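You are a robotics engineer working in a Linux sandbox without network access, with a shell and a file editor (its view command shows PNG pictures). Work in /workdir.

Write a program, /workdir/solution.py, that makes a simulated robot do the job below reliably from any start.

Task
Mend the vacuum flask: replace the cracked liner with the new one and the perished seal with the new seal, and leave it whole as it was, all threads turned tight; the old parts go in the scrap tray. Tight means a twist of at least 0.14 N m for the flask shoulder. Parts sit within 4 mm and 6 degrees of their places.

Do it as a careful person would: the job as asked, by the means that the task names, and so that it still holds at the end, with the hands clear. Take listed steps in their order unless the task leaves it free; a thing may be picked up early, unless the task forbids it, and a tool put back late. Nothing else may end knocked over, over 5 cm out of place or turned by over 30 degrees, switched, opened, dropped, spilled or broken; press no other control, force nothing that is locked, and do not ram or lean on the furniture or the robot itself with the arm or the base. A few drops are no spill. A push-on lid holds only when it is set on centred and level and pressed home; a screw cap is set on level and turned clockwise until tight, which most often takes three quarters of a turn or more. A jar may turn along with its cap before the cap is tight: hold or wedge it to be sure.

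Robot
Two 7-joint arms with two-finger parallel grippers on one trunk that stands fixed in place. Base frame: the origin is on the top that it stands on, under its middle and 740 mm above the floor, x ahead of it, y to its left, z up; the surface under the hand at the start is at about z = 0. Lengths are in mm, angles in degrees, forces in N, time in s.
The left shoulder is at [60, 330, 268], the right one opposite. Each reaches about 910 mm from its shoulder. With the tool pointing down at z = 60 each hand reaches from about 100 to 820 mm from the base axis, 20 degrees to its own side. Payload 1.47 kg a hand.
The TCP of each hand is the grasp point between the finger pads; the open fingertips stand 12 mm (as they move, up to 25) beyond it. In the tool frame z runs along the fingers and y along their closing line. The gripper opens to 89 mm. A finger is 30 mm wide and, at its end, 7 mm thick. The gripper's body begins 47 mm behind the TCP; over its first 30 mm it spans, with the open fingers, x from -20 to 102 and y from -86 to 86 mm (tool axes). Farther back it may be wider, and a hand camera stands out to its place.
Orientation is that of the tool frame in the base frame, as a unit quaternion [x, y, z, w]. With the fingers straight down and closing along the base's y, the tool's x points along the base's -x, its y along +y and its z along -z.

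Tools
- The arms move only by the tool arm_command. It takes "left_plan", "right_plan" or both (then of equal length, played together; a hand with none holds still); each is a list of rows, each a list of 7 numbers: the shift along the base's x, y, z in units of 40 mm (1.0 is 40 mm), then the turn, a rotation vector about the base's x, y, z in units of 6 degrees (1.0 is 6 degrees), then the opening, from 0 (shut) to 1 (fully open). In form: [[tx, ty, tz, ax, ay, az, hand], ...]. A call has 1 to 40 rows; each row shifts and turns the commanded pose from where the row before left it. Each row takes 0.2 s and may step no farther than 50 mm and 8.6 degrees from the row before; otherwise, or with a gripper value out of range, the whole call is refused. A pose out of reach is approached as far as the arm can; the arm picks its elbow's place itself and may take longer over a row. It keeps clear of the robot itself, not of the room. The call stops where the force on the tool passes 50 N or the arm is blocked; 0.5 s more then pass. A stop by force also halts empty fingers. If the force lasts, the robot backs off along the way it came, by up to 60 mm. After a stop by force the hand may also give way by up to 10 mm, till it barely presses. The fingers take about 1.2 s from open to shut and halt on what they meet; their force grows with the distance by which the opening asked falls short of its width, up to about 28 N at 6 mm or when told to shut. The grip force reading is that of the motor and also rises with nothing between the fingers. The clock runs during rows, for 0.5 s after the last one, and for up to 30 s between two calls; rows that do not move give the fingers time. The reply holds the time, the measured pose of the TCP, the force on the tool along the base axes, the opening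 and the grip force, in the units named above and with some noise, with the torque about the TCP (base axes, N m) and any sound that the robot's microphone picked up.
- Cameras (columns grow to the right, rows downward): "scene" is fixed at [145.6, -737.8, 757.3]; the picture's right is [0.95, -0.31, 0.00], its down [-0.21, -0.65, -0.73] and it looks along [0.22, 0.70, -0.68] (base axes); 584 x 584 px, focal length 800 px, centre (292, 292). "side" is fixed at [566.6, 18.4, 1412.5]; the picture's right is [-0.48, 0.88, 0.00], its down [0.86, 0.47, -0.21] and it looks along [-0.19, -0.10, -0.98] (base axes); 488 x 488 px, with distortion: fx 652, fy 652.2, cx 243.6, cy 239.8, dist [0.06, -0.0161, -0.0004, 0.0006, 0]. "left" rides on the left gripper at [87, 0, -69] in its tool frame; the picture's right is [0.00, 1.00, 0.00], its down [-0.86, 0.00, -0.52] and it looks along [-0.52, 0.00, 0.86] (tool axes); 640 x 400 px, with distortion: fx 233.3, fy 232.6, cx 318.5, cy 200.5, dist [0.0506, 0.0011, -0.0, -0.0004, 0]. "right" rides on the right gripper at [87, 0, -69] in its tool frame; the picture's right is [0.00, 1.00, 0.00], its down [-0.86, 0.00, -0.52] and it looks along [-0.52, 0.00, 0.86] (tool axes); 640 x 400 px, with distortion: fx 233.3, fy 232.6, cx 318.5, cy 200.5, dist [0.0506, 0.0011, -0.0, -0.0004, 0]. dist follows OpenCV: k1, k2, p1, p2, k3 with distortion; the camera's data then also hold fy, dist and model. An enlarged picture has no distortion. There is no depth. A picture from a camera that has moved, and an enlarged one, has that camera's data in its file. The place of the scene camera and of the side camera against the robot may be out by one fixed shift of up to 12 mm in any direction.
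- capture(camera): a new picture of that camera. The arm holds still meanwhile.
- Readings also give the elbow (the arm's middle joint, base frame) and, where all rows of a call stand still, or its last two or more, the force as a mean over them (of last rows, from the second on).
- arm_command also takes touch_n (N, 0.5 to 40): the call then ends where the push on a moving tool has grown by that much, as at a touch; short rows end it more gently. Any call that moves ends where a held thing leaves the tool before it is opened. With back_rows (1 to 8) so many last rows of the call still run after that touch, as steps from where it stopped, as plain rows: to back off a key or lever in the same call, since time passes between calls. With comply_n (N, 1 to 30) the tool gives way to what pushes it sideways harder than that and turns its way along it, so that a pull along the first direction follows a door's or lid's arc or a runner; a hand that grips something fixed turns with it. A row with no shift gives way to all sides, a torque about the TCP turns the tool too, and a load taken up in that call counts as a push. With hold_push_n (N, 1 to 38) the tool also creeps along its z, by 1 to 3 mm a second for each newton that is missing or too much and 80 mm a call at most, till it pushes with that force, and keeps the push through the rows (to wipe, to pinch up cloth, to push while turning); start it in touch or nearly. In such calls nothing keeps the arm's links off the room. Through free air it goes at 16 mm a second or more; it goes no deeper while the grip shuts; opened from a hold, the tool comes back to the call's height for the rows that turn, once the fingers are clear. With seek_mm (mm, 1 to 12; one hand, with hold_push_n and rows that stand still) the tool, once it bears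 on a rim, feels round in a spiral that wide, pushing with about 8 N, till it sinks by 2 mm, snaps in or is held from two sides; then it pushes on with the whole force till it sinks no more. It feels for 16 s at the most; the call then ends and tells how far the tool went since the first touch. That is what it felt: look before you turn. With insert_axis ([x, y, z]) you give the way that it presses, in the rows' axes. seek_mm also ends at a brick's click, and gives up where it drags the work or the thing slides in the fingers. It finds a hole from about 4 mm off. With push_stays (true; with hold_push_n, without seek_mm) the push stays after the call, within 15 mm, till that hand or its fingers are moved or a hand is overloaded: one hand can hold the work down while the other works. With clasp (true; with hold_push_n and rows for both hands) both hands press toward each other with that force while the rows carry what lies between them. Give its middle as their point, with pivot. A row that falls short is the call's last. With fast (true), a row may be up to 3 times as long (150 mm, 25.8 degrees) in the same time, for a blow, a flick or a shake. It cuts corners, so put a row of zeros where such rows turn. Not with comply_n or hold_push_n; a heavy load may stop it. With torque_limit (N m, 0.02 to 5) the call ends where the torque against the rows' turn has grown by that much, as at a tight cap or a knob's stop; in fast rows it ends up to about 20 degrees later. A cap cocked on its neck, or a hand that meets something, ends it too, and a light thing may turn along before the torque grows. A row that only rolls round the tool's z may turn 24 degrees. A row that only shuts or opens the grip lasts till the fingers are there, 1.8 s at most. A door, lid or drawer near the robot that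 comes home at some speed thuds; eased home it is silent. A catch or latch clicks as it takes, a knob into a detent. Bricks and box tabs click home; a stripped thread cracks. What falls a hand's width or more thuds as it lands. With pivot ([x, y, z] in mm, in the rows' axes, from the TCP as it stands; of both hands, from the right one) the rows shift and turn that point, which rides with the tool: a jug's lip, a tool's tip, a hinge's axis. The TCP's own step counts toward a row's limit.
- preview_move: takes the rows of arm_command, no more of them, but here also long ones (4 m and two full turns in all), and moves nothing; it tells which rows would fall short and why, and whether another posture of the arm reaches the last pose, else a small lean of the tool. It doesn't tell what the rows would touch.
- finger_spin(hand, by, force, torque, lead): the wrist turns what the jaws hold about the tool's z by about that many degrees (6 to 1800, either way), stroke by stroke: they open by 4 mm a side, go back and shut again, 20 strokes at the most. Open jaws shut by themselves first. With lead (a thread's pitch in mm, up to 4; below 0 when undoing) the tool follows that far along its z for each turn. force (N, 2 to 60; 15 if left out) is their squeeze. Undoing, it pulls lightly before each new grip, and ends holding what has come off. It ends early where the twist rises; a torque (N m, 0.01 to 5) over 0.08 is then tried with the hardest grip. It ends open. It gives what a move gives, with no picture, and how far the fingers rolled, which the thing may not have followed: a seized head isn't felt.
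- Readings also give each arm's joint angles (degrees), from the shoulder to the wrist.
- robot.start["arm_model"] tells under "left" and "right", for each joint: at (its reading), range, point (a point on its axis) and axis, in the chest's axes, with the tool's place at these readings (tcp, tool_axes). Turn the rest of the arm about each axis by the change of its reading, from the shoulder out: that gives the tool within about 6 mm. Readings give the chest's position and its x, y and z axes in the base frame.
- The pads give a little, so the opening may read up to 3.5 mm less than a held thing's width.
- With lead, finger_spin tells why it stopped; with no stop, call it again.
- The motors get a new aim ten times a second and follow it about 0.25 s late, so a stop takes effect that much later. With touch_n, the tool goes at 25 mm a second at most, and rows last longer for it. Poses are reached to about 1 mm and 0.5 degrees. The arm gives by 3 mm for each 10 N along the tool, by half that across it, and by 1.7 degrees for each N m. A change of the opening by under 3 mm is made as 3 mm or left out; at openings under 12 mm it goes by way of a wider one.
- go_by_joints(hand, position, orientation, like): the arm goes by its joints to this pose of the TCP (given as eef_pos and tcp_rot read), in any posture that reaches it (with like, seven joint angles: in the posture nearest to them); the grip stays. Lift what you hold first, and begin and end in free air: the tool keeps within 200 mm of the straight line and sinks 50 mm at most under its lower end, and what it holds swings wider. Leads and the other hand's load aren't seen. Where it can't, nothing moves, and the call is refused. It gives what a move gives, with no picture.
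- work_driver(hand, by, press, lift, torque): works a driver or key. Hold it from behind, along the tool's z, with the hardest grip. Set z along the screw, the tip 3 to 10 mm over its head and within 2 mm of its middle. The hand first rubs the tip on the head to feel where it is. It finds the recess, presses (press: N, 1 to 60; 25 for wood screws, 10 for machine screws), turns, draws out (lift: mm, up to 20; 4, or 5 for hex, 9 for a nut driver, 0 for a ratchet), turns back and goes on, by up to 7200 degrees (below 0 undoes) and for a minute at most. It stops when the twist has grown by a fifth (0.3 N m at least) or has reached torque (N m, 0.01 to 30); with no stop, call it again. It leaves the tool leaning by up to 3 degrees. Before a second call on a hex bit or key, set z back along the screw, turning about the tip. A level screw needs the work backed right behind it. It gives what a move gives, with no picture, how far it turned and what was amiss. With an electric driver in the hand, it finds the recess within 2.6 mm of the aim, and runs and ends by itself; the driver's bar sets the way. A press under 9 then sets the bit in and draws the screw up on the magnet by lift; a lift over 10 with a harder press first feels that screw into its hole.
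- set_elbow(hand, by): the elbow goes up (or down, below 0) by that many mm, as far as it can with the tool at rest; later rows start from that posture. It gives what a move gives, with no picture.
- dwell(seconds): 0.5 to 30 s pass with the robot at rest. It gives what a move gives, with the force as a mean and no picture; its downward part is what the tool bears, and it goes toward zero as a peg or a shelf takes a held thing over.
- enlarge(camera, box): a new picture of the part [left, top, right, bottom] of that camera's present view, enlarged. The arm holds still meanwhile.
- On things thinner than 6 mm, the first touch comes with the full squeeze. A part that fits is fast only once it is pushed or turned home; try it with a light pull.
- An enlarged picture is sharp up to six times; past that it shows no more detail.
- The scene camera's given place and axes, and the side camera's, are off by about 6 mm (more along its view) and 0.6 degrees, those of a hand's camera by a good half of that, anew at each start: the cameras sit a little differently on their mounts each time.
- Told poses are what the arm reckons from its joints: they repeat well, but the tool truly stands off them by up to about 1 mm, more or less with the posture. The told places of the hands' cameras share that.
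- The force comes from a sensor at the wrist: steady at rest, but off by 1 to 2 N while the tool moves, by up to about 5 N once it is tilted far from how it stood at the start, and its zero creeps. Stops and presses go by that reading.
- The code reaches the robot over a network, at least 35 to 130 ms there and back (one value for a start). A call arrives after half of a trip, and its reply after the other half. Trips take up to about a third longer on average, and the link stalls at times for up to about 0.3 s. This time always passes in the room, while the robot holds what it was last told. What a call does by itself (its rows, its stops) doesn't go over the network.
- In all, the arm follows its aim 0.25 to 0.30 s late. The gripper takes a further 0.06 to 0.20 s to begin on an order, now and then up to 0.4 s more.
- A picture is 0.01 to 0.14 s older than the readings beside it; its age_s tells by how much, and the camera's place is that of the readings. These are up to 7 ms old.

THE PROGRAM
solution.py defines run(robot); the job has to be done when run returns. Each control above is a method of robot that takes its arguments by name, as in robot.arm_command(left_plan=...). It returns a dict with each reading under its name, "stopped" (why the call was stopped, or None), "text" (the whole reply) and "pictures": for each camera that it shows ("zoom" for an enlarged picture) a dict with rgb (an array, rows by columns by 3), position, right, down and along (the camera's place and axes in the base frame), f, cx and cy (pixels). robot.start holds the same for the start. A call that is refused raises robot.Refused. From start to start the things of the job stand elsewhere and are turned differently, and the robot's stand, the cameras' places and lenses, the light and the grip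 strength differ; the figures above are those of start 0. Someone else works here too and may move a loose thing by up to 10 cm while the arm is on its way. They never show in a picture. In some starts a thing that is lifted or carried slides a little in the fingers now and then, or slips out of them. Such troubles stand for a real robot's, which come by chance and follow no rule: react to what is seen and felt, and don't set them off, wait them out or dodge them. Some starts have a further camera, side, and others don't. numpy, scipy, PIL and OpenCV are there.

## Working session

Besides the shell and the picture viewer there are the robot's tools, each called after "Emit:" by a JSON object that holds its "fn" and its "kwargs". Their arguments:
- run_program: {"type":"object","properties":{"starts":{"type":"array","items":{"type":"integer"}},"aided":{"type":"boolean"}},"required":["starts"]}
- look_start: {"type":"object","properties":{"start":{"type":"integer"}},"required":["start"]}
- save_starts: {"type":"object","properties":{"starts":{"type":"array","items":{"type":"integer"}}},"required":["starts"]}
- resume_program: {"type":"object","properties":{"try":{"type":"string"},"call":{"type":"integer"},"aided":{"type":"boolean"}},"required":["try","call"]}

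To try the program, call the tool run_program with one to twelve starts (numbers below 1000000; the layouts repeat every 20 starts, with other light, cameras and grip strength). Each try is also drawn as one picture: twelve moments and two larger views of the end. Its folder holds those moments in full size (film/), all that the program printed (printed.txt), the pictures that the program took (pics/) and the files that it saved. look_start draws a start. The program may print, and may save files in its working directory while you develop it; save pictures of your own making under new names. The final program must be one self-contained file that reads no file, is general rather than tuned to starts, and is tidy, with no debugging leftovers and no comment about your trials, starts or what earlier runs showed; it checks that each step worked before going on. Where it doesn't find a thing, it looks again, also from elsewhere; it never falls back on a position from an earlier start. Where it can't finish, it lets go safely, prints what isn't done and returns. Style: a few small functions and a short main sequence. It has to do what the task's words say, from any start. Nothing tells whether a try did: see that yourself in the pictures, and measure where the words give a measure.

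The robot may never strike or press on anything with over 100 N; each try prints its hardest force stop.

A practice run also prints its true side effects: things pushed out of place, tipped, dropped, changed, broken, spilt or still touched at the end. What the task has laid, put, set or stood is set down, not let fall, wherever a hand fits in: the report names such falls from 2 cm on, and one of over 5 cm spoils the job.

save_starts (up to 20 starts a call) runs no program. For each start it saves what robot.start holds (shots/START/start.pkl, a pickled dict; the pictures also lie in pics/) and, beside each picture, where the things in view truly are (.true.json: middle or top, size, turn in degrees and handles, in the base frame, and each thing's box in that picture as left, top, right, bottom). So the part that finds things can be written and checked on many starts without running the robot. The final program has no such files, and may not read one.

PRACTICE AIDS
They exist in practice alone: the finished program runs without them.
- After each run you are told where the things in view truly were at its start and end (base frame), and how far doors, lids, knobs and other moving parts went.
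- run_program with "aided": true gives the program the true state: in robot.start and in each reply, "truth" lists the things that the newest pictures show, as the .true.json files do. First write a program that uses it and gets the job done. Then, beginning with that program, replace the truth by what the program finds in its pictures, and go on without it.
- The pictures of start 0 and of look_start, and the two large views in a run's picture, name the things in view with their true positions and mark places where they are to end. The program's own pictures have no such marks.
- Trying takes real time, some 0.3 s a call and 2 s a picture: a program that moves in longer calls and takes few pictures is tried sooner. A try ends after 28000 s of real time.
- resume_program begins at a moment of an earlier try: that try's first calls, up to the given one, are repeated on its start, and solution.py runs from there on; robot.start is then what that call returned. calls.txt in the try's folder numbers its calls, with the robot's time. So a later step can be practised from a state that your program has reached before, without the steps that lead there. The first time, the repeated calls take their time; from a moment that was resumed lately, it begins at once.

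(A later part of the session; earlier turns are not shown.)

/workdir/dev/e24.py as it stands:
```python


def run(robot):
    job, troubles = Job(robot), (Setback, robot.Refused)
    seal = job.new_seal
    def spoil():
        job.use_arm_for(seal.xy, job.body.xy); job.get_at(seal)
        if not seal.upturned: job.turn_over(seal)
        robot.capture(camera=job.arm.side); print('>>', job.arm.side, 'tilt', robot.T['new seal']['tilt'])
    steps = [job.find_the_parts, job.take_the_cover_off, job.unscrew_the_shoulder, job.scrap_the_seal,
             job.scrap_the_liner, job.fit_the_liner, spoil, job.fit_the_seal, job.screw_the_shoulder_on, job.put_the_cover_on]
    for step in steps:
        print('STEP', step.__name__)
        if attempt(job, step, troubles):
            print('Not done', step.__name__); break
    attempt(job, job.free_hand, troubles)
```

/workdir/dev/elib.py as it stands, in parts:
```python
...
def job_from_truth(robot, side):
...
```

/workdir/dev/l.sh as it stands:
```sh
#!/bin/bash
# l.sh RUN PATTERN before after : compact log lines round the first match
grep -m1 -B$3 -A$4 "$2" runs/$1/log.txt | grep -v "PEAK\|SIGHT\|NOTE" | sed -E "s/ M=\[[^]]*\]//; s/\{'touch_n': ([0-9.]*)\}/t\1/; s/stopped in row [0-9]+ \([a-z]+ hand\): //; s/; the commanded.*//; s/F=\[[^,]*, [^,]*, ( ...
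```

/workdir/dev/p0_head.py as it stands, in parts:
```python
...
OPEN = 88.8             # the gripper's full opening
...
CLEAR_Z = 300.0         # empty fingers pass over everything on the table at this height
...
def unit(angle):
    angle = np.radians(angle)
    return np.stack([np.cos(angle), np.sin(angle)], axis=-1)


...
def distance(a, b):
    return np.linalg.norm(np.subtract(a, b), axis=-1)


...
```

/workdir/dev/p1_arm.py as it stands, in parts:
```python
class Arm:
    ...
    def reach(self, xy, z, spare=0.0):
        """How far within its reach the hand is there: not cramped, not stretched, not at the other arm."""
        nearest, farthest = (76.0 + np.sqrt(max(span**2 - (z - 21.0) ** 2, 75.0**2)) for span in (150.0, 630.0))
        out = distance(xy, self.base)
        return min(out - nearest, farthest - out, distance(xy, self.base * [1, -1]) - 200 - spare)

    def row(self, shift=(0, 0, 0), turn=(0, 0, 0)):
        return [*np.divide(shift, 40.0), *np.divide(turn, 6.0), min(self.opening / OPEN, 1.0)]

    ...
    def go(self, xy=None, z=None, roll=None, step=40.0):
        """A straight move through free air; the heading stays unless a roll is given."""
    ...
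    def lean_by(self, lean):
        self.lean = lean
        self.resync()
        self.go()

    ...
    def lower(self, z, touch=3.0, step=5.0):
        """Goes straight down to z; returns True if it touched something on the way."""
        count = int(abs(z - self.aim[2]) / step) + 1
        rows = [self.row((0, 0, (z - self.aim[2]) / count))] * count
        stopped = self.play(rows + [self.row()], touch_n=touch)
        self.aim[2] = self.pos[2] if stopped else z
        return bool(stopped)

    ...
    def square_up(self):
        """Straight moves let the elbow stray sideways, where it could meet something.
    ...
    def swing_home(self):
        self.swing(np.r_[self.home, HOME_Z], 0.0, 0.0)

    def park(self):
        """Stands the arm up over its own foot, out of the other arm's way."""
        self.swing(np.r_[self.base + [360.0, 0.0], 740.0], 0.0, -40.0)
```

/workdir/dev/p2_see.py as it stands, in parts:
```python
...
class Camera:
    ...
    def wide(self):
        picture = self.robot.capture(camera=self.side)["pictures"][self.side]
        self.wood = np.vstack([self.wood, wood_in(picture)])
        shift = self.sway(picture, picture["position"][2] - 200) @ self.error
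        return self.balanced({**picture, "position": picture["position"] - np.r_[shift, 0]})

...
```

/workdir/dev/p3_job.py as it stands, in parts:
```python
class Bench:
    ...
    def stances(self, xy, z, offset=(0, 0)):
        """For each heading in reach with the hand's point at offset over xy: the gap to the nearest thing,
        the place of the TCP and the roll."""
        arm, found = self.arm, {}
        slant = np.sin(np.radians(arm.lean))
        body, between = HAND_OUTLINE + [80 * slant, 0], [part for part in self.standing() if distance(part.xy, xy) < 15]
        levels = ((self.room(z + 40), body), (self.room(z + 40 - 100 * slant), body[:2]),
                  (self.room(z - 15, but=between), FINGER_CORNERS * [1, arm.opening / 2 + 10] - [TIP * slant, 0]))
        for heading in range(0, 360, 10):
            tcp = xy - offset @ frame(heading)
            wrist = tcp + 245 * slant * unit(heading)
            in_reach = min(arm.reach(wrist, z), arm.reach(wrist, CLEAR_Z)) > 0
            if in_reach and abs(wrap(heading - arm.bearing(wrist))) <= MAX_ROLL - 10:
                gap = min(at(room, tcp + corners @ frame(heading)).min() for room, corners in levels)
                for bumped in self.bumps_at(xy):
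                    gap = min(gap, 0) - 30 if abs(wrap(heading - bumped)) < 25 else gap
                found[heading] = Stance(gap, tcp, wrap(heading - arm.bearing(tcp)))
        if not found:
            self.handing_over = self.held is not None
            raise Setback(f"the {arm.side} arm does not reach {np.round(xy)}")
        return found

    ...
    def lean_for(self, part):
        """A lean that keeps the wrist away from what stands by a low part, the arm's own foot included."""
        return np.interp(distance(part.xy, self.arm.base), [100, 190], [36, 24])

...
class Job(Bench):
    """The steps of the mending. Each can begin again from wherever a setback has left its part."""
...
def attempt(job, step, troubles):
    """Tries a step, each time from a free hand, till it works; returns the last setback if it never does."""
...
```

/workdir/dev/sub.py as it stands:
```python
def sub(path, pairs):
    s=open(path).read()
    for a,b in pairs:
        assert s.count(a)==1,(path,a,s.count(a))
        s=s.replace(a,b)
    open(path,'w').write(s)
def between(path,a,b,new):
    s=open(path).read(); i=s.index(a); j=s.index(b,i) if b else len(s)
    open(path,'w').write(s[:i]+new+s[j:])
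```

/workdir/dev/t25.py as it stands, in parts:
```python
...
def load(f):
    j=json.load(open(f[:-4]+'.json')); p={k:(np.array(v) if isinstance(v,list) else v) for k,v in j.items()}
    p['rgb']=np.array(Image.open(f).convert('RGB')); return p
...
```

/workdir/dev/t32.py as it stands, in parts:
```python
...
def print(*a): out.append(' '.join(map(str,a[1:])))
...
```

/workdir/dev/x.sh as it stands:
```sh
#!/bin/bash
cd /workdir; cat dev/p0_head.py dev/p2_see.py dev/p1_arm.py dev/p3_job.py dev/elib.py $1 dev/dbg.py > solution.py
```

```bash
cd /workdir && cat > dev/e33.py <<'EOF'


def run(robot):
    troubles = (Setback, robot.Refused)
    job = job_from_truth(robot, 'right'); job.arm.opening = OPEN; job.arm.camera.wide()
    for p in (job.body, job.new_liner): p.xy, p.foot = job.body.xy, p.seat
    job.carton.foot = 0
    for p in (job.cover, job.shoulder, job.new_seal): p.foot = 0
    if job.new_seal.xy is None: job.new_seal.xy = np.array([320., -469])
    if job.tray is None: job.tray = np.array([383., 150])
    job.tray_angle = 0
    for step in [job.fit_the_seal]:
        print('STEP', step.__name__)
        if attempt(job, step, troubles):
            print('Not done', step.__name__); break
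    attempt(job, job.free_hand, troubles)
EOF
dev/x.sh dev/e33.py
```

```text
(no output)
```

Emit:
{"fn": "resume_program", "kwargs": {"try": "093_start180", "call": 230, "aided": true}}

```text
start 180: the program ran to its end; ended at 1031 s after 330 calls; force stops 0; side effects: none; picture: runs/101_start180/film.png
truly, at the start (base frame, mm): flask body middle [357.0, -155.0, 68.0], turned -68.0 degrees; new liner middle [419.0, -347.0, 96.0], turned -122.0 degrees; new seal middle [169.0, -246.0, 6.0], turned 30.0 degrees; flask cover middle [348.0, -131.0, 207.0], turned -68.0 degrees; flask shoulder middle [348.0, -131.0, 166.0], turned -68.0 degrees; scrap tray top [383.0, 150.0, 4.0], turned 90.0 degrees
truly, at the end (base frame, mm): flask body middle [370.0, -148.0, 68.0], turned -45.0 degrees; new liner middle [352.0, -130.0, 103.0], turned 164.0 degrees; new seal middle [139.0, -377.0, 6.0], turned 95.0 degrees; pouring ring middle [596.0, -260.0, 88.0], turned 81.0 degrees; cork stopper middle [595.0, -260.0, 84.0], turned 80.0 degrees; flask cover middle [175.0, -14.0, 36.0], turned -81.0 degrees; flask shoulder middle [596.0, -260.0, 43.0], turned 81.0 degrees; cracked liner middle [345.0, 156.0, 97.0], turned -45.0 degrees; scrap tray top [383.0, 150.0, 4.0], turned 90.0 degrees; liner carton middle [419.0, -347.0, 25.0], turned -122.0 degrees; flask leaflet middle [637.0, 68.0, 133.0], turned -84.0 degrees
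Setback: the new seal is not in the hand.
Setback: the right hand was held up on its way (stopped in row 2 (right hand): the arm was blocked (arm near the robot's body); the commanded pose is now the measured one).
Setback: the new seal is not in the hand.
Setback: the right hand was held up on its way (stopped in row 3 (right hand): the arm was blocked (arm near the robot's body); the commanded pose is now the measured one).
Setback: the new seal is not in the hand.
Setback: the right hand was held up on its way (stopped in row 3 (right hand): the arm was blocked (arm near the robot's body); the commanded pose is now the measured one).
Setback: the new seal is not in the hand.
Setback: the right hand was held up on its way (stopped in row 2 (right hand): the arm was blocked (arm near the robot's body); the commanded pose is now the measured one).
Setback: the new seal is not in the hand.
Setback: the right hand was held up on its way (stopped in row 2 (right hand): the arm was blocked (arm near the robot's body); the commanded pose is now the measured one).
Setback: the new seal is not in the hand.
Setback: the right hand was held up on its way (stopped in row 2 (right hand): the arm was blocked (arm near the robot's body); the commanded pose is now the measured one).
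Not done fit_the_seal
```

```bash
cd /workdir && W=190 dev/l.sh 101_start180 "GAP" 6 22
```

```text
8 r 23  p=[325.8,-50.3,300.3] h=-70 F0.4 w=88.8 g=0.1 j=[16,-20,26,123,9,76,108]
9 r enlarge locate:new liner
T scrap tray [383.0,150.0,18.0] yaw -90.0 tilt 0 [0.0,35.0]
LOCATED new liner [353.1,-130.83] err [ 1.1 -0.8] cam [-2.13,-1.7,0.0,0.0]
GAP new liner 196 0.0 250 354
10 r 24  p=[353.7,-131.1,300.2] h=120 F0.3 w=57.9 g=0.0 j=[44,-25,-8,129,-4,76,-83]
11 r 4  p=[353.1,-131.3,224.9] h=120 F0.4 w=57.9 g=0.1 j=[44,-23,-9,139,-4,63,-83]
12 r 6 t3.0 p=[352.9,-131.3,201.4] h=120 F0.3 w=57.9 g=0.1 j=[44,-21,-9,142,-4,59,-83]
13 r 3  p=[352.9,-131.2,201.4] h=120 F0.46 w=34.7 g=2.4 j=[44,-21,-9,142,-4,59,-83]
14 r enlarge :new liner
15 r 3  p=[352.9,-131.2,201.4] h=120 F0.46 w=57.9 g=0.0 j=[44,-21,-9,142,-4,59,-83]
16 r enlarge :new liner
GAUGE new liner 120 0.31 [0.04,0.03]
GAP new liner 210 0.0 250 354
17 r 5  p=[352.5,-131.3,299.9] h=120 F0.0 w=57.9 g=0.2 j=[44,-25,-8,129,-3,76,-83]
18 r 12  p=[352.9,-130.7,299.6] h=30 F0.2 w=57.9 g=0.0 j=[28,-24,5,129,2,76,2]
19 r 4  p=[353.0,-130.7,225.4] h=30 F0.6 w=57.9 g=0.2 j=[28,-22,5,139,2,63,2]
20 r 6 t3.0 p=[353.1,-130.8,200.9] h=30 F0.3 w=57.9 g=0.0 j=[28,-21,6,142,2,58,2]
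21 r 3  p=[353.0,-130.8,200.8] h=30 F0.37 w=34.7 g=1.8 j=[28,-21,6,142,2,58,2]
22 r enlarge :new liner
23 r 3  p=[353.0,-130.8,200.8] h=30 F0.33 w=57.9 g=0.1 j=[28,-21,6,142,2,58,2]
24 r enlarge :new liner
GAUGE new liner 30 1.02 [-0.35,0.89]
25 r 5  p=[352.7,-131.5,300.6] h=30 F0.3 w=57.9 g=0.1 j=[28,-25,5,129,2,76,2]
26 r 19  p=[266.1,-348.8,300.2] h=-120 F0.1 w=57.9 g=0.1 j=[-18,-56,7,147,6,90,106]
27 r enlarge locate:new seal
```

```bash
cd /workdir && W=190 dev/l.sh 101_start180 "GAP new seal" 3 24
```

```text
38 r go_by_joints  p=[340.0,-200.1,300.1] h=25 F0.5 w=65.9 g=0.1 j=[-7,-38,24,135,14,80,-15]
39 r go_by_joints  p=[339.9,-200.0,299.9] h=25 F0.4 w=65.9 g=0.0 j=[4,-35,16,135,9,79,-10]
40 r 9  p=[340.2,-200.1,299.7] h=25 F0.33 w=65.9 g=0.0 j=[3,-2,22,108,0,110,-1]
GAP new seal 10 36.0 21 94
41 r 2  p=[340.2,-200.1,299.7] h=25 F0.7 w=65.9 g=0.0 j=[3,-2,22,108,0,110,-1]
42 r 8  p=[142.8,-379.9,300.2] h=-30 F0.4 w=65.9 g=0.1 j=[-20,-45,-7,142,-2,119,6]
43 r 5  p=[143.1,-379.8,199.8] h=-30 F0.5 w=65.9 g=0.0 j=[-21,-44,-8,158,-3,102,6]
44 r capture straddle:new seal
THERE new seal 1.0 0.72
45 r 36 t3.0 p=[143.7,-379.9,99.4] h=-30 F0.4 w=65.9 g=0.1 j=[-20,-31,-11,169,-5,78,5]
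46 r 3  p=[145.9,-380.9,101.3] h=-30 F4.01 w=0.0 g=13.9 j=[-21,-32,-11,168,-4,78,5]
Setback: the new seal is not in the hand.
47 r 1  p=[145.9,-380.9,101.3] h=-30 F4.82 w=0.0 g=13.6 j=[-21,-32,-11,168,-4,78,5]
48 r 3  p=[146.7,-381.6,102.2] h=-30 F1.69 w=15.7 g=0.0 j=[-21,-31,-11,168,-4,79,5]
49 r 11  p=[145.8,-381.0,103.2] h=-30 F1.0 w=16.0 g=0.1 j=[-35,-31,5,168,2,79,-2] STOP the arm was blocked (arm near the robot's body)
Setback: the right hand was held up on its way (the arm was blocked (arm near the robot's body)
50 r 1  p=[146.1,-381.2,103.2] h=-30 F0.37 w=16.0 g=0.0 j=[-35,-31,5,168,2,79,-2]
51 r 3  p=[146.1,-381.2,103.2] h=-30 F0.34 w=32.0 g=0.0 j=[-35,-31,5,168,2,79,-2]
52 r 10  p=[145.5,-381.0,300.3] h=-30 F0.2 w=32.0 g=0.1 j=[-35,-44,3,142,0,118,-3]
53 r 2  p=[146.8,-381.0,299.9] h=-30 F0.2 w=32.0 g=0.1 j=[-35,-44,3,142,1,118,-3]
54 r 8  p=[339.7,-199.3,300.1] h=25 F0.3 w=32.0 g=0.1 j=[-12,-3,36,108,1,110,-1]
```

```bash
cd /workdir && cat > dev/e34.py <<'EOF'


def run(robot):
    job = Job(robot); arm = job.arm; job.left.park(); arm.swing_home(); job.tray = np.array([383., 150])
    for lean in (0, 24, 36):
        arm.go(arm.home, CLEAR_Z, 0); arm.lean_by(lean)
        for roll in (0, 60):
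            arm.go(arm.base + 300 * unit(-30), 300, roll); arm.square_up(); arm.go(z=60)
            res = []
            for out in range(280, 60, -10):
                goal = np.r_[arm.base + out * unit(-30), 28]
                r = robot.preview_move(right_plan=[arm.row(goal - arm.aim)])
                res.append((out, r['text']))
                if 'short' in r['text'] and 'no row' not in r['text'].lower() and out < 280 and r['text'] != res[0][1]: break
            print('>>', lean, roll, res[-1][0], res[-1][1][:200].replace('\n', ' '), '| first:', res[0][1][:60])
            arm.go(z=300)
EOF
dev/x.sh dev/e34.py
```

```text
(no output)
```

Emit:
{"fn": "run_program", "kwargs": {"starts": [9], "aided": true}}

```text
start 9: the program ran to its end; ended at 69 s after 126 calls; force stops 0; side effects: none; picture: runs/102_start9/film.png
truly, at the start (base frame, mm): flask body middle [431.0, 71.0, 68.0], turned -90.0 degrees; new liner middle [518.0, -179.0, 96.0], turned -114.0 degrees; new seal middle [406.0, -49.0, 6.0], turned 46.0 degrees; flask cover middle [431.0, 96.0, 207.0], turned -90.0 degrees; flask shoulder middle [431.0, 96.0, 166.0], turned -90.0 degrees; scrap tray top [383.0, 350.0, 4.0], turned 90.0 degrees; liner carton middle [518.0, -179.0, 25.0], turned -114.0 degrees
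truly, at the end (base frame, mm): flask body middle [431.0, 71.0, 68.0], turned -90.0 degrees; new liner middle [518.0, -179.0, 96.0], turned -114.0 degrees; new seal middle [406.0, -49.0, 6.0], turned 46.0 degrees; flask cover middle [431.0, 96.0, 207.0], turned -90.0 degrees; flask shoulder middle [431.0, 96.0, 166.0], turned -90.0 degrees; scrap tray top [383.0, 350.0, 4.0], turned 90.0 degrees; spares carton middle [683.0, -380.0, 60.0], turned -86.0 degrees
>> 0 0 170 right hand would fall short: row 1 (row 1: joint 4 at its end (1 is at the shoulder); short by 11.0 mm and 0.0 degrees; another posture of the arm reaches the last pose) | first: every row is in reach
>> 0 60 170 right hand would fall short: row 1 (row 1: joint 4 at its end (1 is at the shoulder); short by 11.0 mm and 0.0 degrees; another posture of the arm reaches the last pose) | first: every row is in reach
>> 24 0 90 right hand would fall short: row 1 (row 1: joint 4 at its end (1 is at the shoulder); short by 9.0 mm and 0.0 degrees; no clear posture reaches the last pose from here; it does with the tool turned by | first: every row is in reach
>> 24 60 130 right hand would fall short: row 1 (row 1: the arm would meet the robot's body; short by 5.0 mm and 0.0 degrees; no clear posture reaches the last pose from here; it does with the tool turned by [24.0 | first: every row is in reach
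>> 36 0 80 right hand would fall short: row 1 (row 1: the arm would meet the robot's body; short by 8.0 mm and 0.0 degrees; no clear posture reaches the last pose from here; it does with the tool turned by [21.0 | first: every row is in reach
>> 36 60 130 right hand would fall short: row 1 (row 1: the arm would meet the robot's body; short by 4.0 mm and 0.0 degrees; no clear posture reaches the last pose from here; it does with the tool turned by [21.0 | first: every row is in reach
```

```bash
cd /workdir && python - <<'EOF'
import pickle,glob,numpy as np
from scipy.spatial.transform import Rotation as R
s=pickle.load(open(sorted(glob.glob('shots/*/start.pkl'))[0],'rb')); m=s['arm_model']['right']
print({k:np.round(v,1).tolist() for k,v in m.items() if k in('at','range','tcp')})
def fk(q):
    P=[np.array(p,float) for p in m['point']]+[np.array(m['tcp'],float)]; A=[np.array(a,float) for a in m['axis']]; T=np.array(m['tool_axes'],float)
    for i in range(7):
        r=R.from_rotvec(A[i]*np.radians(q[i]-m['at'][i]))
        for j in range(i+1,8): P[j]=P[i]+r.apply(P[j]-P[i])
        for j in range(i+1,7): A[j]=r.apply(A[j])
    return np.array(P)
for q in ([0,-31,0,169,0,78,0],[0,-10,0,169,0,21,0],[0,-20,0,169,0,55,0],[0,-10,0,169,0,57,0],[0,-28,0,110,0,98,0]):
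    P=fk(q); print(q,[(round(p[0]-60),round(p[2]+268)) for p in P[1:]])
EOF
```

```text
{'at': [61.4, -46.4, -21.6, 116.3, -16.2, 107.4, -138.7], 'range': [[-175.0, 175.0], [-116.0, 118.0], [-175.0, 175.0], [-3.0, 181.0], [-175.0, 175.0], [-95.0, 178.0], [-175.0, 175.0]], 'tcp': [292.3, -261.7, 163.6]}
[0, -31, 0, 169, 0, 78, 0] [(0, 268), (-151, 519), (-106, 546), (181, 344), (181, 344), (185, 220), (97, 99)]
[0, -10, 0, 169, 0, 21, 0] [(0, 268), (-51, 557), (1, 566), (196, 274), (196, 274), (272, 177), (272, 27)]
[0, -20, 0, 169, 0, 55, 0] [(0, 268), (-100, 543), (-51, 561), (192, 308), (192, 308), (222, 188), (161, 51)]
[0, -10, 0, 169, 0, 57, 0] [(0, 268), (-51, 557), (1, 566), (196, 274), (196, 274), (200, 151), (112, 29)]
[0, -28, 0, 110, 0, 98, 0] [(0, 268), (-138, 527), (-91, 551), (237, 676), (237, 676), (313, 579), (313, 429)]
```

```bash
cd /workdir && python - <<'EOF'
import sys; sys.path.insert(0,'dev')
from sub import sub
sub('dev/p3_job.py',[
('''min(arm.reach(wrist, z), arm.reach(wrist, CLEAR_Z)) > 0''','''min(arm.reach(wrist, z), arm.reach(wrist, CLEAR_Z), distance(tcp, arm.base) - 112) > 0'''),
('[100, 190], [36, 24]','[112, 190], [33, 24]'),
])
EOF
dev/x.sh dev/e24.py
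```

```text
(no output)
```

Emit:
{"fn": "run_program", "kwargs": {"starts": [0,3,4,7,10,12,13,18], "aided": true}}

```text
start 0: the program ran to its end; ended at 795 s after 451 calls; force stops 0; side effects: none; picture: runs/103_start0/film.png
truly, at the start (base frame, mm): flask body middle [357.0, -154.0, 68.0], turned -68.0 degrees; new liner middle [419.0, -347.0, 96.0], turned -122.0 degrees; new seal middle [169.0, -246.0, 6.0], turned 30.0 degrees; flask cover middle [348.0, -131.0, 207.0], turned -68.0 degrees; flask shoulder middle [348.0, -131.0, 166.0], turned -68.0 degrees; scrap tray top [383.0, 150.0, 4.0], turned 90.0 degrees; scrap tray middle [383.0, 150.0, 18.0], turned -90.0 degrees; flask leaflet middle [637.0, 69.0, 133.0], turned -84.0 degrees; liner carton middle [419.0, -347.0, 25.0], turned -122.0 degrees
truly, at the end (base frame, mm): flask body middle [371.0, -147.0, 68.0], turned -43.0 degrees; new liner middle [354.0, -128.0, 103.0], turned 168.0 degrees; new seal middle [163.0, -322.0, 6.0], turned 32.0 degrees; pouring ring middle [599.0, -259.0, 88.0], turned 81.0 degrees; cork stopper middle [599.0, -259.0, 84.0], turned 81.0 degrees; flask cover middle [175.0, -14.0, 36.0], turned -78.0 degrees; flask shoulder middle [600.0, -259.0, 43.0], turned 81.0 degrees; cracked liner middle [343.0, 156.0, 97.0], turned -44.0 degrees; perished seal middle [436.0, 156.0, 10.0], turned 75.0 degrees; scrap tray top [383.0, 150.0, 4.0], turned 90.0 degrees; liner carton middle [419.0, -347.0, 25.0], turned -122.0 degrees
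Setback: the new seal is not in the hand.
Setback: the right arm does not reach [ 165. -323.].
Setback: the right arm does not reach [ 165. -323.].
Setback: the right arm does not reach [ 165. -323.].
Setback: the right arm does not reach [ 165. -323.].
Setback: the right arm does not reach [ 165. -323.].
Setback: the right arm does not reach [ 165. -323.].
Setback: the right arm does not reach [ 165. -323.].
Setback: the right arm does not reach [ 165. -323.].
Setback: the right arm does not reach [ 165. -323.].
Setback: the right arm does not reach [ 165. -323.].
Setback: the right arm does not reach [ 165. -323.].
Not done spoil

start 3: the program ran to its end; ended at 1210 s after 633 calls; force stops 0; side effects: none; picture: runs/103_start3/film.png
truly, at the start (base frame, mm): flask body middle [324.0, -156.0, 68.0], turned -90.0 degrees; new liner middle [389.0, -311.0, 96.0], turned -119.0 degrees; new seal middle [534.0, -229.0, 6.0], turned 177.0 degrees; flask cover middle [324.0, -131.0, 207.0], turned -90.0 degrees; flask shoulder middle [324.0, -131.0, 166.0], turned -90.0 degrees; scrap tray top [383.0, 150.0, 4.0], turned 90.0 degrees; liner carton middle [389.0, -311.0, 25.0], turned -119.0 degrees; flask leaflet middle [630.0, 102.0, 133.0], turned -94.0 degrees; scrap tray middle [383.0, 150.0, 18.0], turned -90.0 degrees
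truly, at the end (base frame, mm): flask body middle [338.0, -145.0, 68.0], turned -67.0 degrees; new liner middle [328.0, -122.0, 103.0], turned 27.0 degrees; new seal middle [328.0, -121.0, 192.0], turned 172.0 degrees; flask cover middle [328.0, -121.0, 207.0], turned 89.0 degrees; flask shoulder middle [328.0, -121.0, 166.0], turned 92.0 degrees; scrap tray top [383.0, 150.0, 4.0], turned 90.0 degrees; liner carton middle [389.0, -311.0, 25.0], turned -119.0 degrees
>> right tilt 180
Setback: the fingers met something at the new seal.
Setback: the new seal lay upside down.

start 4: the program ran to its end; ended at 1179 s after 611 calls; force stops 0; side effects: none; picture: runs/103_start4/film.png
truly, at the start (base frame, mm): flask body middle [282.0, 94.0, 68.0], turned -149.0 degrees; new liner middle [475.0, -156.0, 96.0], turned -82.0 degrees; new seal middle [188.0, -211.0, 6.0], turned -66.0 degrees; flask cover middle [304.0, 108.0, 207.0], turned -149.0 degrees; flask shoulder middle [304.0, 108.0, 166.0], turned -149.0 degrees; scrap tray top [333.0, 300.0, 4.0], turned 90.0 degrees; scrap tray middle [333.0, 300.0, 18.0], turned -90.0 degrees; flask leaflet middle [587.0, 203.0, 133.0], turned -93.0 degrees; liner carton middle [475.0, -156.0, 25.0], turned -82.0 degrees
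truly, at the end (base frame, mm): flask body middle [287.0, 97.0, 68.0], turned -137.0 degrees; new liner middle [305.0, 115.0, 103.0], turned 54.0 degrees; new seal middle [305.0, 115.0, 192.0], turned 74.0 degrees; flask cover middle [305.0, 115.0, 207.0], turned -45.0 degrees; flask shoulder middle [305.0, 115.0, 166.0], turned -97.0 degrees; cracked liner middle [294.0, 310.0, 97.0], turned -136.0 degrees; perished seal middle [388.0, 306.0, 10.0], turned -158.0 degrees; scrap tray top [333.0, 300.0, 4.0], turned 90.0 degrees
>> right tilt 180
Setback: the new seal lay upside down.

start 7: the program ran to its end; ended at 1154 s after 577 calls; force stops 0; side effects: none; picture: runs/103_start7/film.png
truly, at the start (base frame, mm): flask body middle [258.0, -64.0, 68.0], turned -69.0 degrees; new liner middle [497.0, -381.0, 96.0], turned -103.0 degrees; new seal middle [424.0, -229.0, 6.0], turned 75.0 degrees; flask cover middle [249.0, -40.0, 207.0], turned -69.0 degrees; flask shoulder middle [249.0, -40.0, 166.0], turned -69.0 degrees; scrap tray top [383.0, 150.0, 4.0], turned 90.0 degrees; scrap tray middle [383.0, 150.0, 18.0], turned -90.0 degrees; flask leaflet middle [634.0, -16.0, 133.0], turned -83.0 degrees
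truly, at the end (base frame, mm): flask body middle [265.0, -48.0, 68.0], turned -40.0 degrees; new liner middle [246.0, -31.0, 103.0], turned 63.0 degrees; new seal middle [245.0, -31.0, 192.0], turned -108.0 degrees; flask cover middle [245.0, -32.0, 207.0], turned 28.0 degrees; flask shoulder middle [246.0, -31.0, 166.0], turned -119.0 degrees; cracked liner middle [342.0, 155.0, 97.0], turned -37.0 degrees; perished seal middle [431.0, 154.0, 10.0], turned 51.0 degrees; scrap tray top [383.0, 150.0, 4.0], turned 90.0 degrees
Setback: the right hand was held up on its way (stopped in row 17 (right hand): the held thing left the tool; the commanded pose is now the measured one).
>> right tilt 180
Setback: the new seal lay upside down.

start 10: the program ran to its end; ended at 1151 s after 573 calls; force stops 0; side effects: none; picture: runs/103_start10/film.png
truly, at the start (base frame, mm): flask body middle [315.0, 77.0, 68.0], turned -48.0 degrees; new liner middle [474.0, -163.0, 96.0], turned -120.0 degrees; new seal middle [476.0, 110.0, 6.0], turned -42.0 degrees; flask cover middle [298.0, 96.0, 207.0], turned -48.0 degrees; flask shoulder middle [298.0, 96.0, 166.0], turned -48.0 degrees; scrap tray top [383.0, 350.0, 4.0], turned 90.0 degrees; scrap tray middle [383.0, 350.0, 18.0], turned -90.0 degrees; liner carton middle [474.0, -163.0, 25.0], turned -120.0 degrees; flask leaflet middle [635.0, 298.0, 133.0], turned -85.0 degrees
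truly, at the end (base frame, mm): flask body middle [322.0, 95.0, 68.0], turned -22.0 degrees; new liner middle [299.0, 105.0, 103.0], turned 23.0 degrees; new seal middle [299.0, 104.0, 192.0], turned -69.0 degrees; flask cover middle [299.0, 104.0, 207.0], turned 57.0 degrees; flask shoulder middle [299.0, 104.0, 166.0], turned 13.0 degrees; cracked liner middle [341.0, 355.0, 97.0], turned -25.0 degrees; perished seal middle [430.0, 355.0, 10.0], turned -35.0 degrees; scrap tray top [383.0, 350.0, 4.0], turned 90.0 degrees
>> right tilt 180
Setback: the new seal is not in the hand.
Setback: the new seal lay upside down.

start 12: the program ran to its end; ended at 1078 s after 551 calls; force stops 0; side effects: none; picture: runs/103_start12/film.png
truly, at the start (base frame, mm): flask body middle [349.0, -80.0, 68.0], turned -110.0 degrees; new liner middle [530.0, -273.0, 96.0], turned -89.0 degrees; new seal middle [374.0, -228.0, 6.0], turned 31.0 degrees; flask cover middle [357.0, -56.0, 207.0], turned -110.0 degrees; flask shoulder middle [357.0, -56.0, 166.0], turned -110.0 degrees; scrap tray top [383.0, 250.0, 4.0], turned 90.0 degrees; scrap tray middle [383.0, 250.0, 18.0], turned -90.0 degrees; flask leaflet middle [642.0, 239.0, 133.0], turned -84.0 degrees
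truly, at the end (base frame, mm): flask body middle [361.0, -75.0, 68.0], turned -93.0 degrees; new liner middle [363.0, -49.0, 103.0], turned -157.0 degrees; new seal middle [362.0, -50.0, 192.0], turned -157.0 degrees; pouring ring middle [362.0, -50.0, 211.0], turned -29.0 degrees; cork stopper middle [363.0, -50.0, 207.0], turned -22.0 degrees; flask cover middle [361.0, -50.0, 207.0], turned -7.0 degrees; flask shoulder middle [362.0, -50.0, 166.0], turned -29.0 degrees; cracked liner middle [345.0, 254.0, 97.0], turned -95.0 degrees; perished seal middle [435.0, 254.0, 10.0], turned -95.0 degrees; scrap tray top [383.0, 250.0, 4.0], turned 90.0 degrees
>> right tilt 180
Setback: the new seal lay upside down.

start 13: the program ran to its end; ended at 1493 s after 773 calls; force stops 0; side effects: none; picture: runs/103_start13/film.png
truly, at the start (base frame, mm): flask body middle [260.0, -56.0, 68.0], turned -109.0 degrees; new liner middle [516.0, -141.0, 96.0], turned -79.0 degrees; new seal middle [334.0, 80.0, 6.0], turned -58.0 degrees; flask cover middle [268.0, -32.0, 207.0], turned -109.0 degrees; flask shoulder middle [268.0, -32.0, 166.0], turned -109.0 degrees; scrap tray top [383.0, 300.0, 4.0], turned 90.0 degrees; scrap tray middle [383.0, 300.0, 18.0], turned -90.0 degrees; liner carton middle [516.0, -141.0, 25.0], turned -79.0 degrees
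truly, at the end (base frame, mm): flask body middle [269.0, -47.0, 68.0], turned -102.0 degrees; new liner middle [274.0, -23.0, 103.0], turned 46.0 degrees; new seal middle [274.0, -23.0, 192.0], turned -104.0 degrees; pouring ring middle [274.0, -22.0, 211.0], turned -19.0 degrees; cork stopper middle [274.0, -23.0, 207.0], turned -14.0 degrees; flask cover middle [274.0, -22.0, 207.0], turned 49.0 degrees; flask shoulder middle [274.0, -23.0, 166.0], turned -19.0 degrees; cracked liner middle [346.0, 299.0, 97.0], turned -89.0 degrees; perished seal middle [436.0, 303.0, 10.0], turned -89.0 degrees; scrap tray top [383.0, 300.0, 4.0], turned 90.0 degrees
>> right tilt 180
Setback: the right hand was held up on its way (stopped in row 11 (right hand): the held thing left the tool; the commanded pose is now the measured one).
Setback: the new seal lay upside down.
Setback: the new seal lay upside down.
Setback: the new seal has been moved.

start 18: the program ran to its end; ended at 1078 s after 544 calls; force stops 0; side effects: none; picture: runs/103_start18/film.png
truly, at the start (base frame, mm): flask body middle [360.0, -105.0, 68.0], turned -89.0 degrees; new liner middle [510.0, -203.0, 96.0], turned -65.0 degrees; new seal middle [415.0, -320.0, 6.0], turned -124.0 degrees; flask cover middle [359.0, -79.0, 207.0], turned -89.0 degrees; flask shoulder middle [359.0, -79.0, 166.0], turned -89.0 degrees; scrap tray top [383.0, 250.0, 4.0], turned 90.0 degrees
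truly, at the end (base frame, mm): flask body middle [372.0, -102.0, 68.0], turned -78.0 degrees; new liner middle [368.0, -77.0, 103.0], turned -149.0 degrees; new seal middle [367.0, -78.0, 192.0], turned -119.0 degrees; flask cover middle [368.0, -77.0, 207.0], turned 107.0 degrees; flask shoulder middle [367.0, -77.0, 166.0], turned 151.0 degrees; cracked liner middle [345.0, 251.0, 97.0], turned -74.0 degrees; perished seal middle [434.0, 256.0, 10.0], turned -82.0 degrees; scrap tray top [383.0, 250.0, 4.0], turned 90.0 degrees; liner carton middle [510.0, -203.0, 25.0], turned -65.0 degrees
>> right tilt 180
Setback: the new seal lay upside down.
```

```bash
cd /workdir; W=190 dev/l.sh 103_start0 "GAP new seal" 3 20; grep -n "def lean_for" -A14 dev/p3_job.py
```

```text
194 r go_by_joints  p=[340.1,-200.4,300.3] h=25 F-0.2 w=66.4 g=0.0 j=[53,-37,-21,135,-13,80,13]
195 r go_by_joints  p=[340.1,-200.1,300.2] h=25 F-0.2 w=66.4 g=0.1 j=[50,-36,-19,135,-11,80,12]
196 r 7  p=[339.9,-199.7,299.8] h=25 F0.16 w=66.4 g=0.1 j=[52,-8,-25,112,-2,105,3]
GAP new seal 21 29.89419760304145 65 139
197 r 8  p=[170.5,-246.4,299.8] h=80 F-0.1 w=66.4 g=0.1 j=[67,-46,-6,142,-13,112,-18]
198 r 5  p=[170.7,-246.1,200.4] h=80 F-0.2 w=66.4 g=0.1 j=[67,-45,-8,158,-14,96,-15]
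199 r capture straddle:new seal
THERE new seal 1.0 0.82
200 r 36 t3.0 p=[170.5,-246.2,28.6] h=80 F-0.4 w=66.4 g=0.2 j=[65,-16,-13,172,-20,52,-10]
201 r 3  p=[170.7,-246.0,28.8] h=80 F0.03 w=0.0 g=22.9 j=[65,-16,-13,172,-20,52,-10]
Setback: the new seal is not in the hand.
202 r 1  p=[170.7,-246.0,28.8] h=80 F-0.25 w=0.0 g=22.7 j=[65,-16,-13,172,-20,52,-10]
203 r 3  p=[170.8,-245.9,29.1] h=80 F1.36 w=16.0 g=0.1 j=[65,-16,-13,172,-20,52,-10]
204 r 12  p=[170.3,-246.0,299.8] h=80 F-0.3 w=16.0 g=0.2 j=[68,-46,-6,142,-13,113,-17]
205 r 2  p=[170.3,-245.9,300.0] h=80 F-0.3 w=16.0 g=0.0 j=[68,-46,-6,142,-13,113,-17]
206 r 8  p=[340.7,-199.8,300.5] h=25 F0.1 w=16.0 g=0.1 j=[50,-8,-23,112,-2,105,3]
207 r 7  p=[339.8,-199.8,300.0] h=25 F-0.36 w=16.0 g=0.0 j=[50,-36,-19,135,-11,79,12]
208 r 5  p=[339.1,-199.8,430.2] h=25 F-0.3 w=16.0 g=0.0 j=[51,-31,-16,110,-9,99,10]
209 r go_by_joints  p=[340.0,-200.0,429.9] h=25 F-0.3 w=16.0 g=0.0 j=[25,-29,0,110,0,98,0]
210 r 13  p=[253.7,-288.8,300.2] h=120 F-0.4 w=16.0 g=0.0 j=[47,-63,-19,147,-17,94,-84]
211 r enlarge locate:new seal
T new seal [163.0,-322.0,6.0] yaw 32.0 tilt 0 [0.0,12.0]
212 r 7  p=[244.2,-114.5,430.1] h=130 F-0.2 w=16.0 g=0.0 j=[58,-33,-5,113,-3,100,-76]
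270:    def lean_for(self, part):
271-        """A lean that keeps the wrist away from what stands by a low part, the arm's own foot included."""
272-        return np.interp(distance(part.xy, self.arm.base), [112, 190], [33, 24])
273-
274-    def pick(self, part, lean=0, deeper=0, **heading):
275-        if lean:
276-            self.travel(self.arm.home, CLEAR_Z, 0)
277-            self.arm.lean_by(lean)
278-        self.straddle(part, part.foot + part.hang - deeper + (3 if lean else 0), **heading)
279-        self.grasp(part)
280-
281-    def make_room(self, part):
282-        """Moves parked parts away from one to which the hand could not get down."""
283-        for other in self.standing():
284-            if other.width and other.foot == 0 and not other.soft and 15 < distance(other.xy, part.xy) < 140:
```

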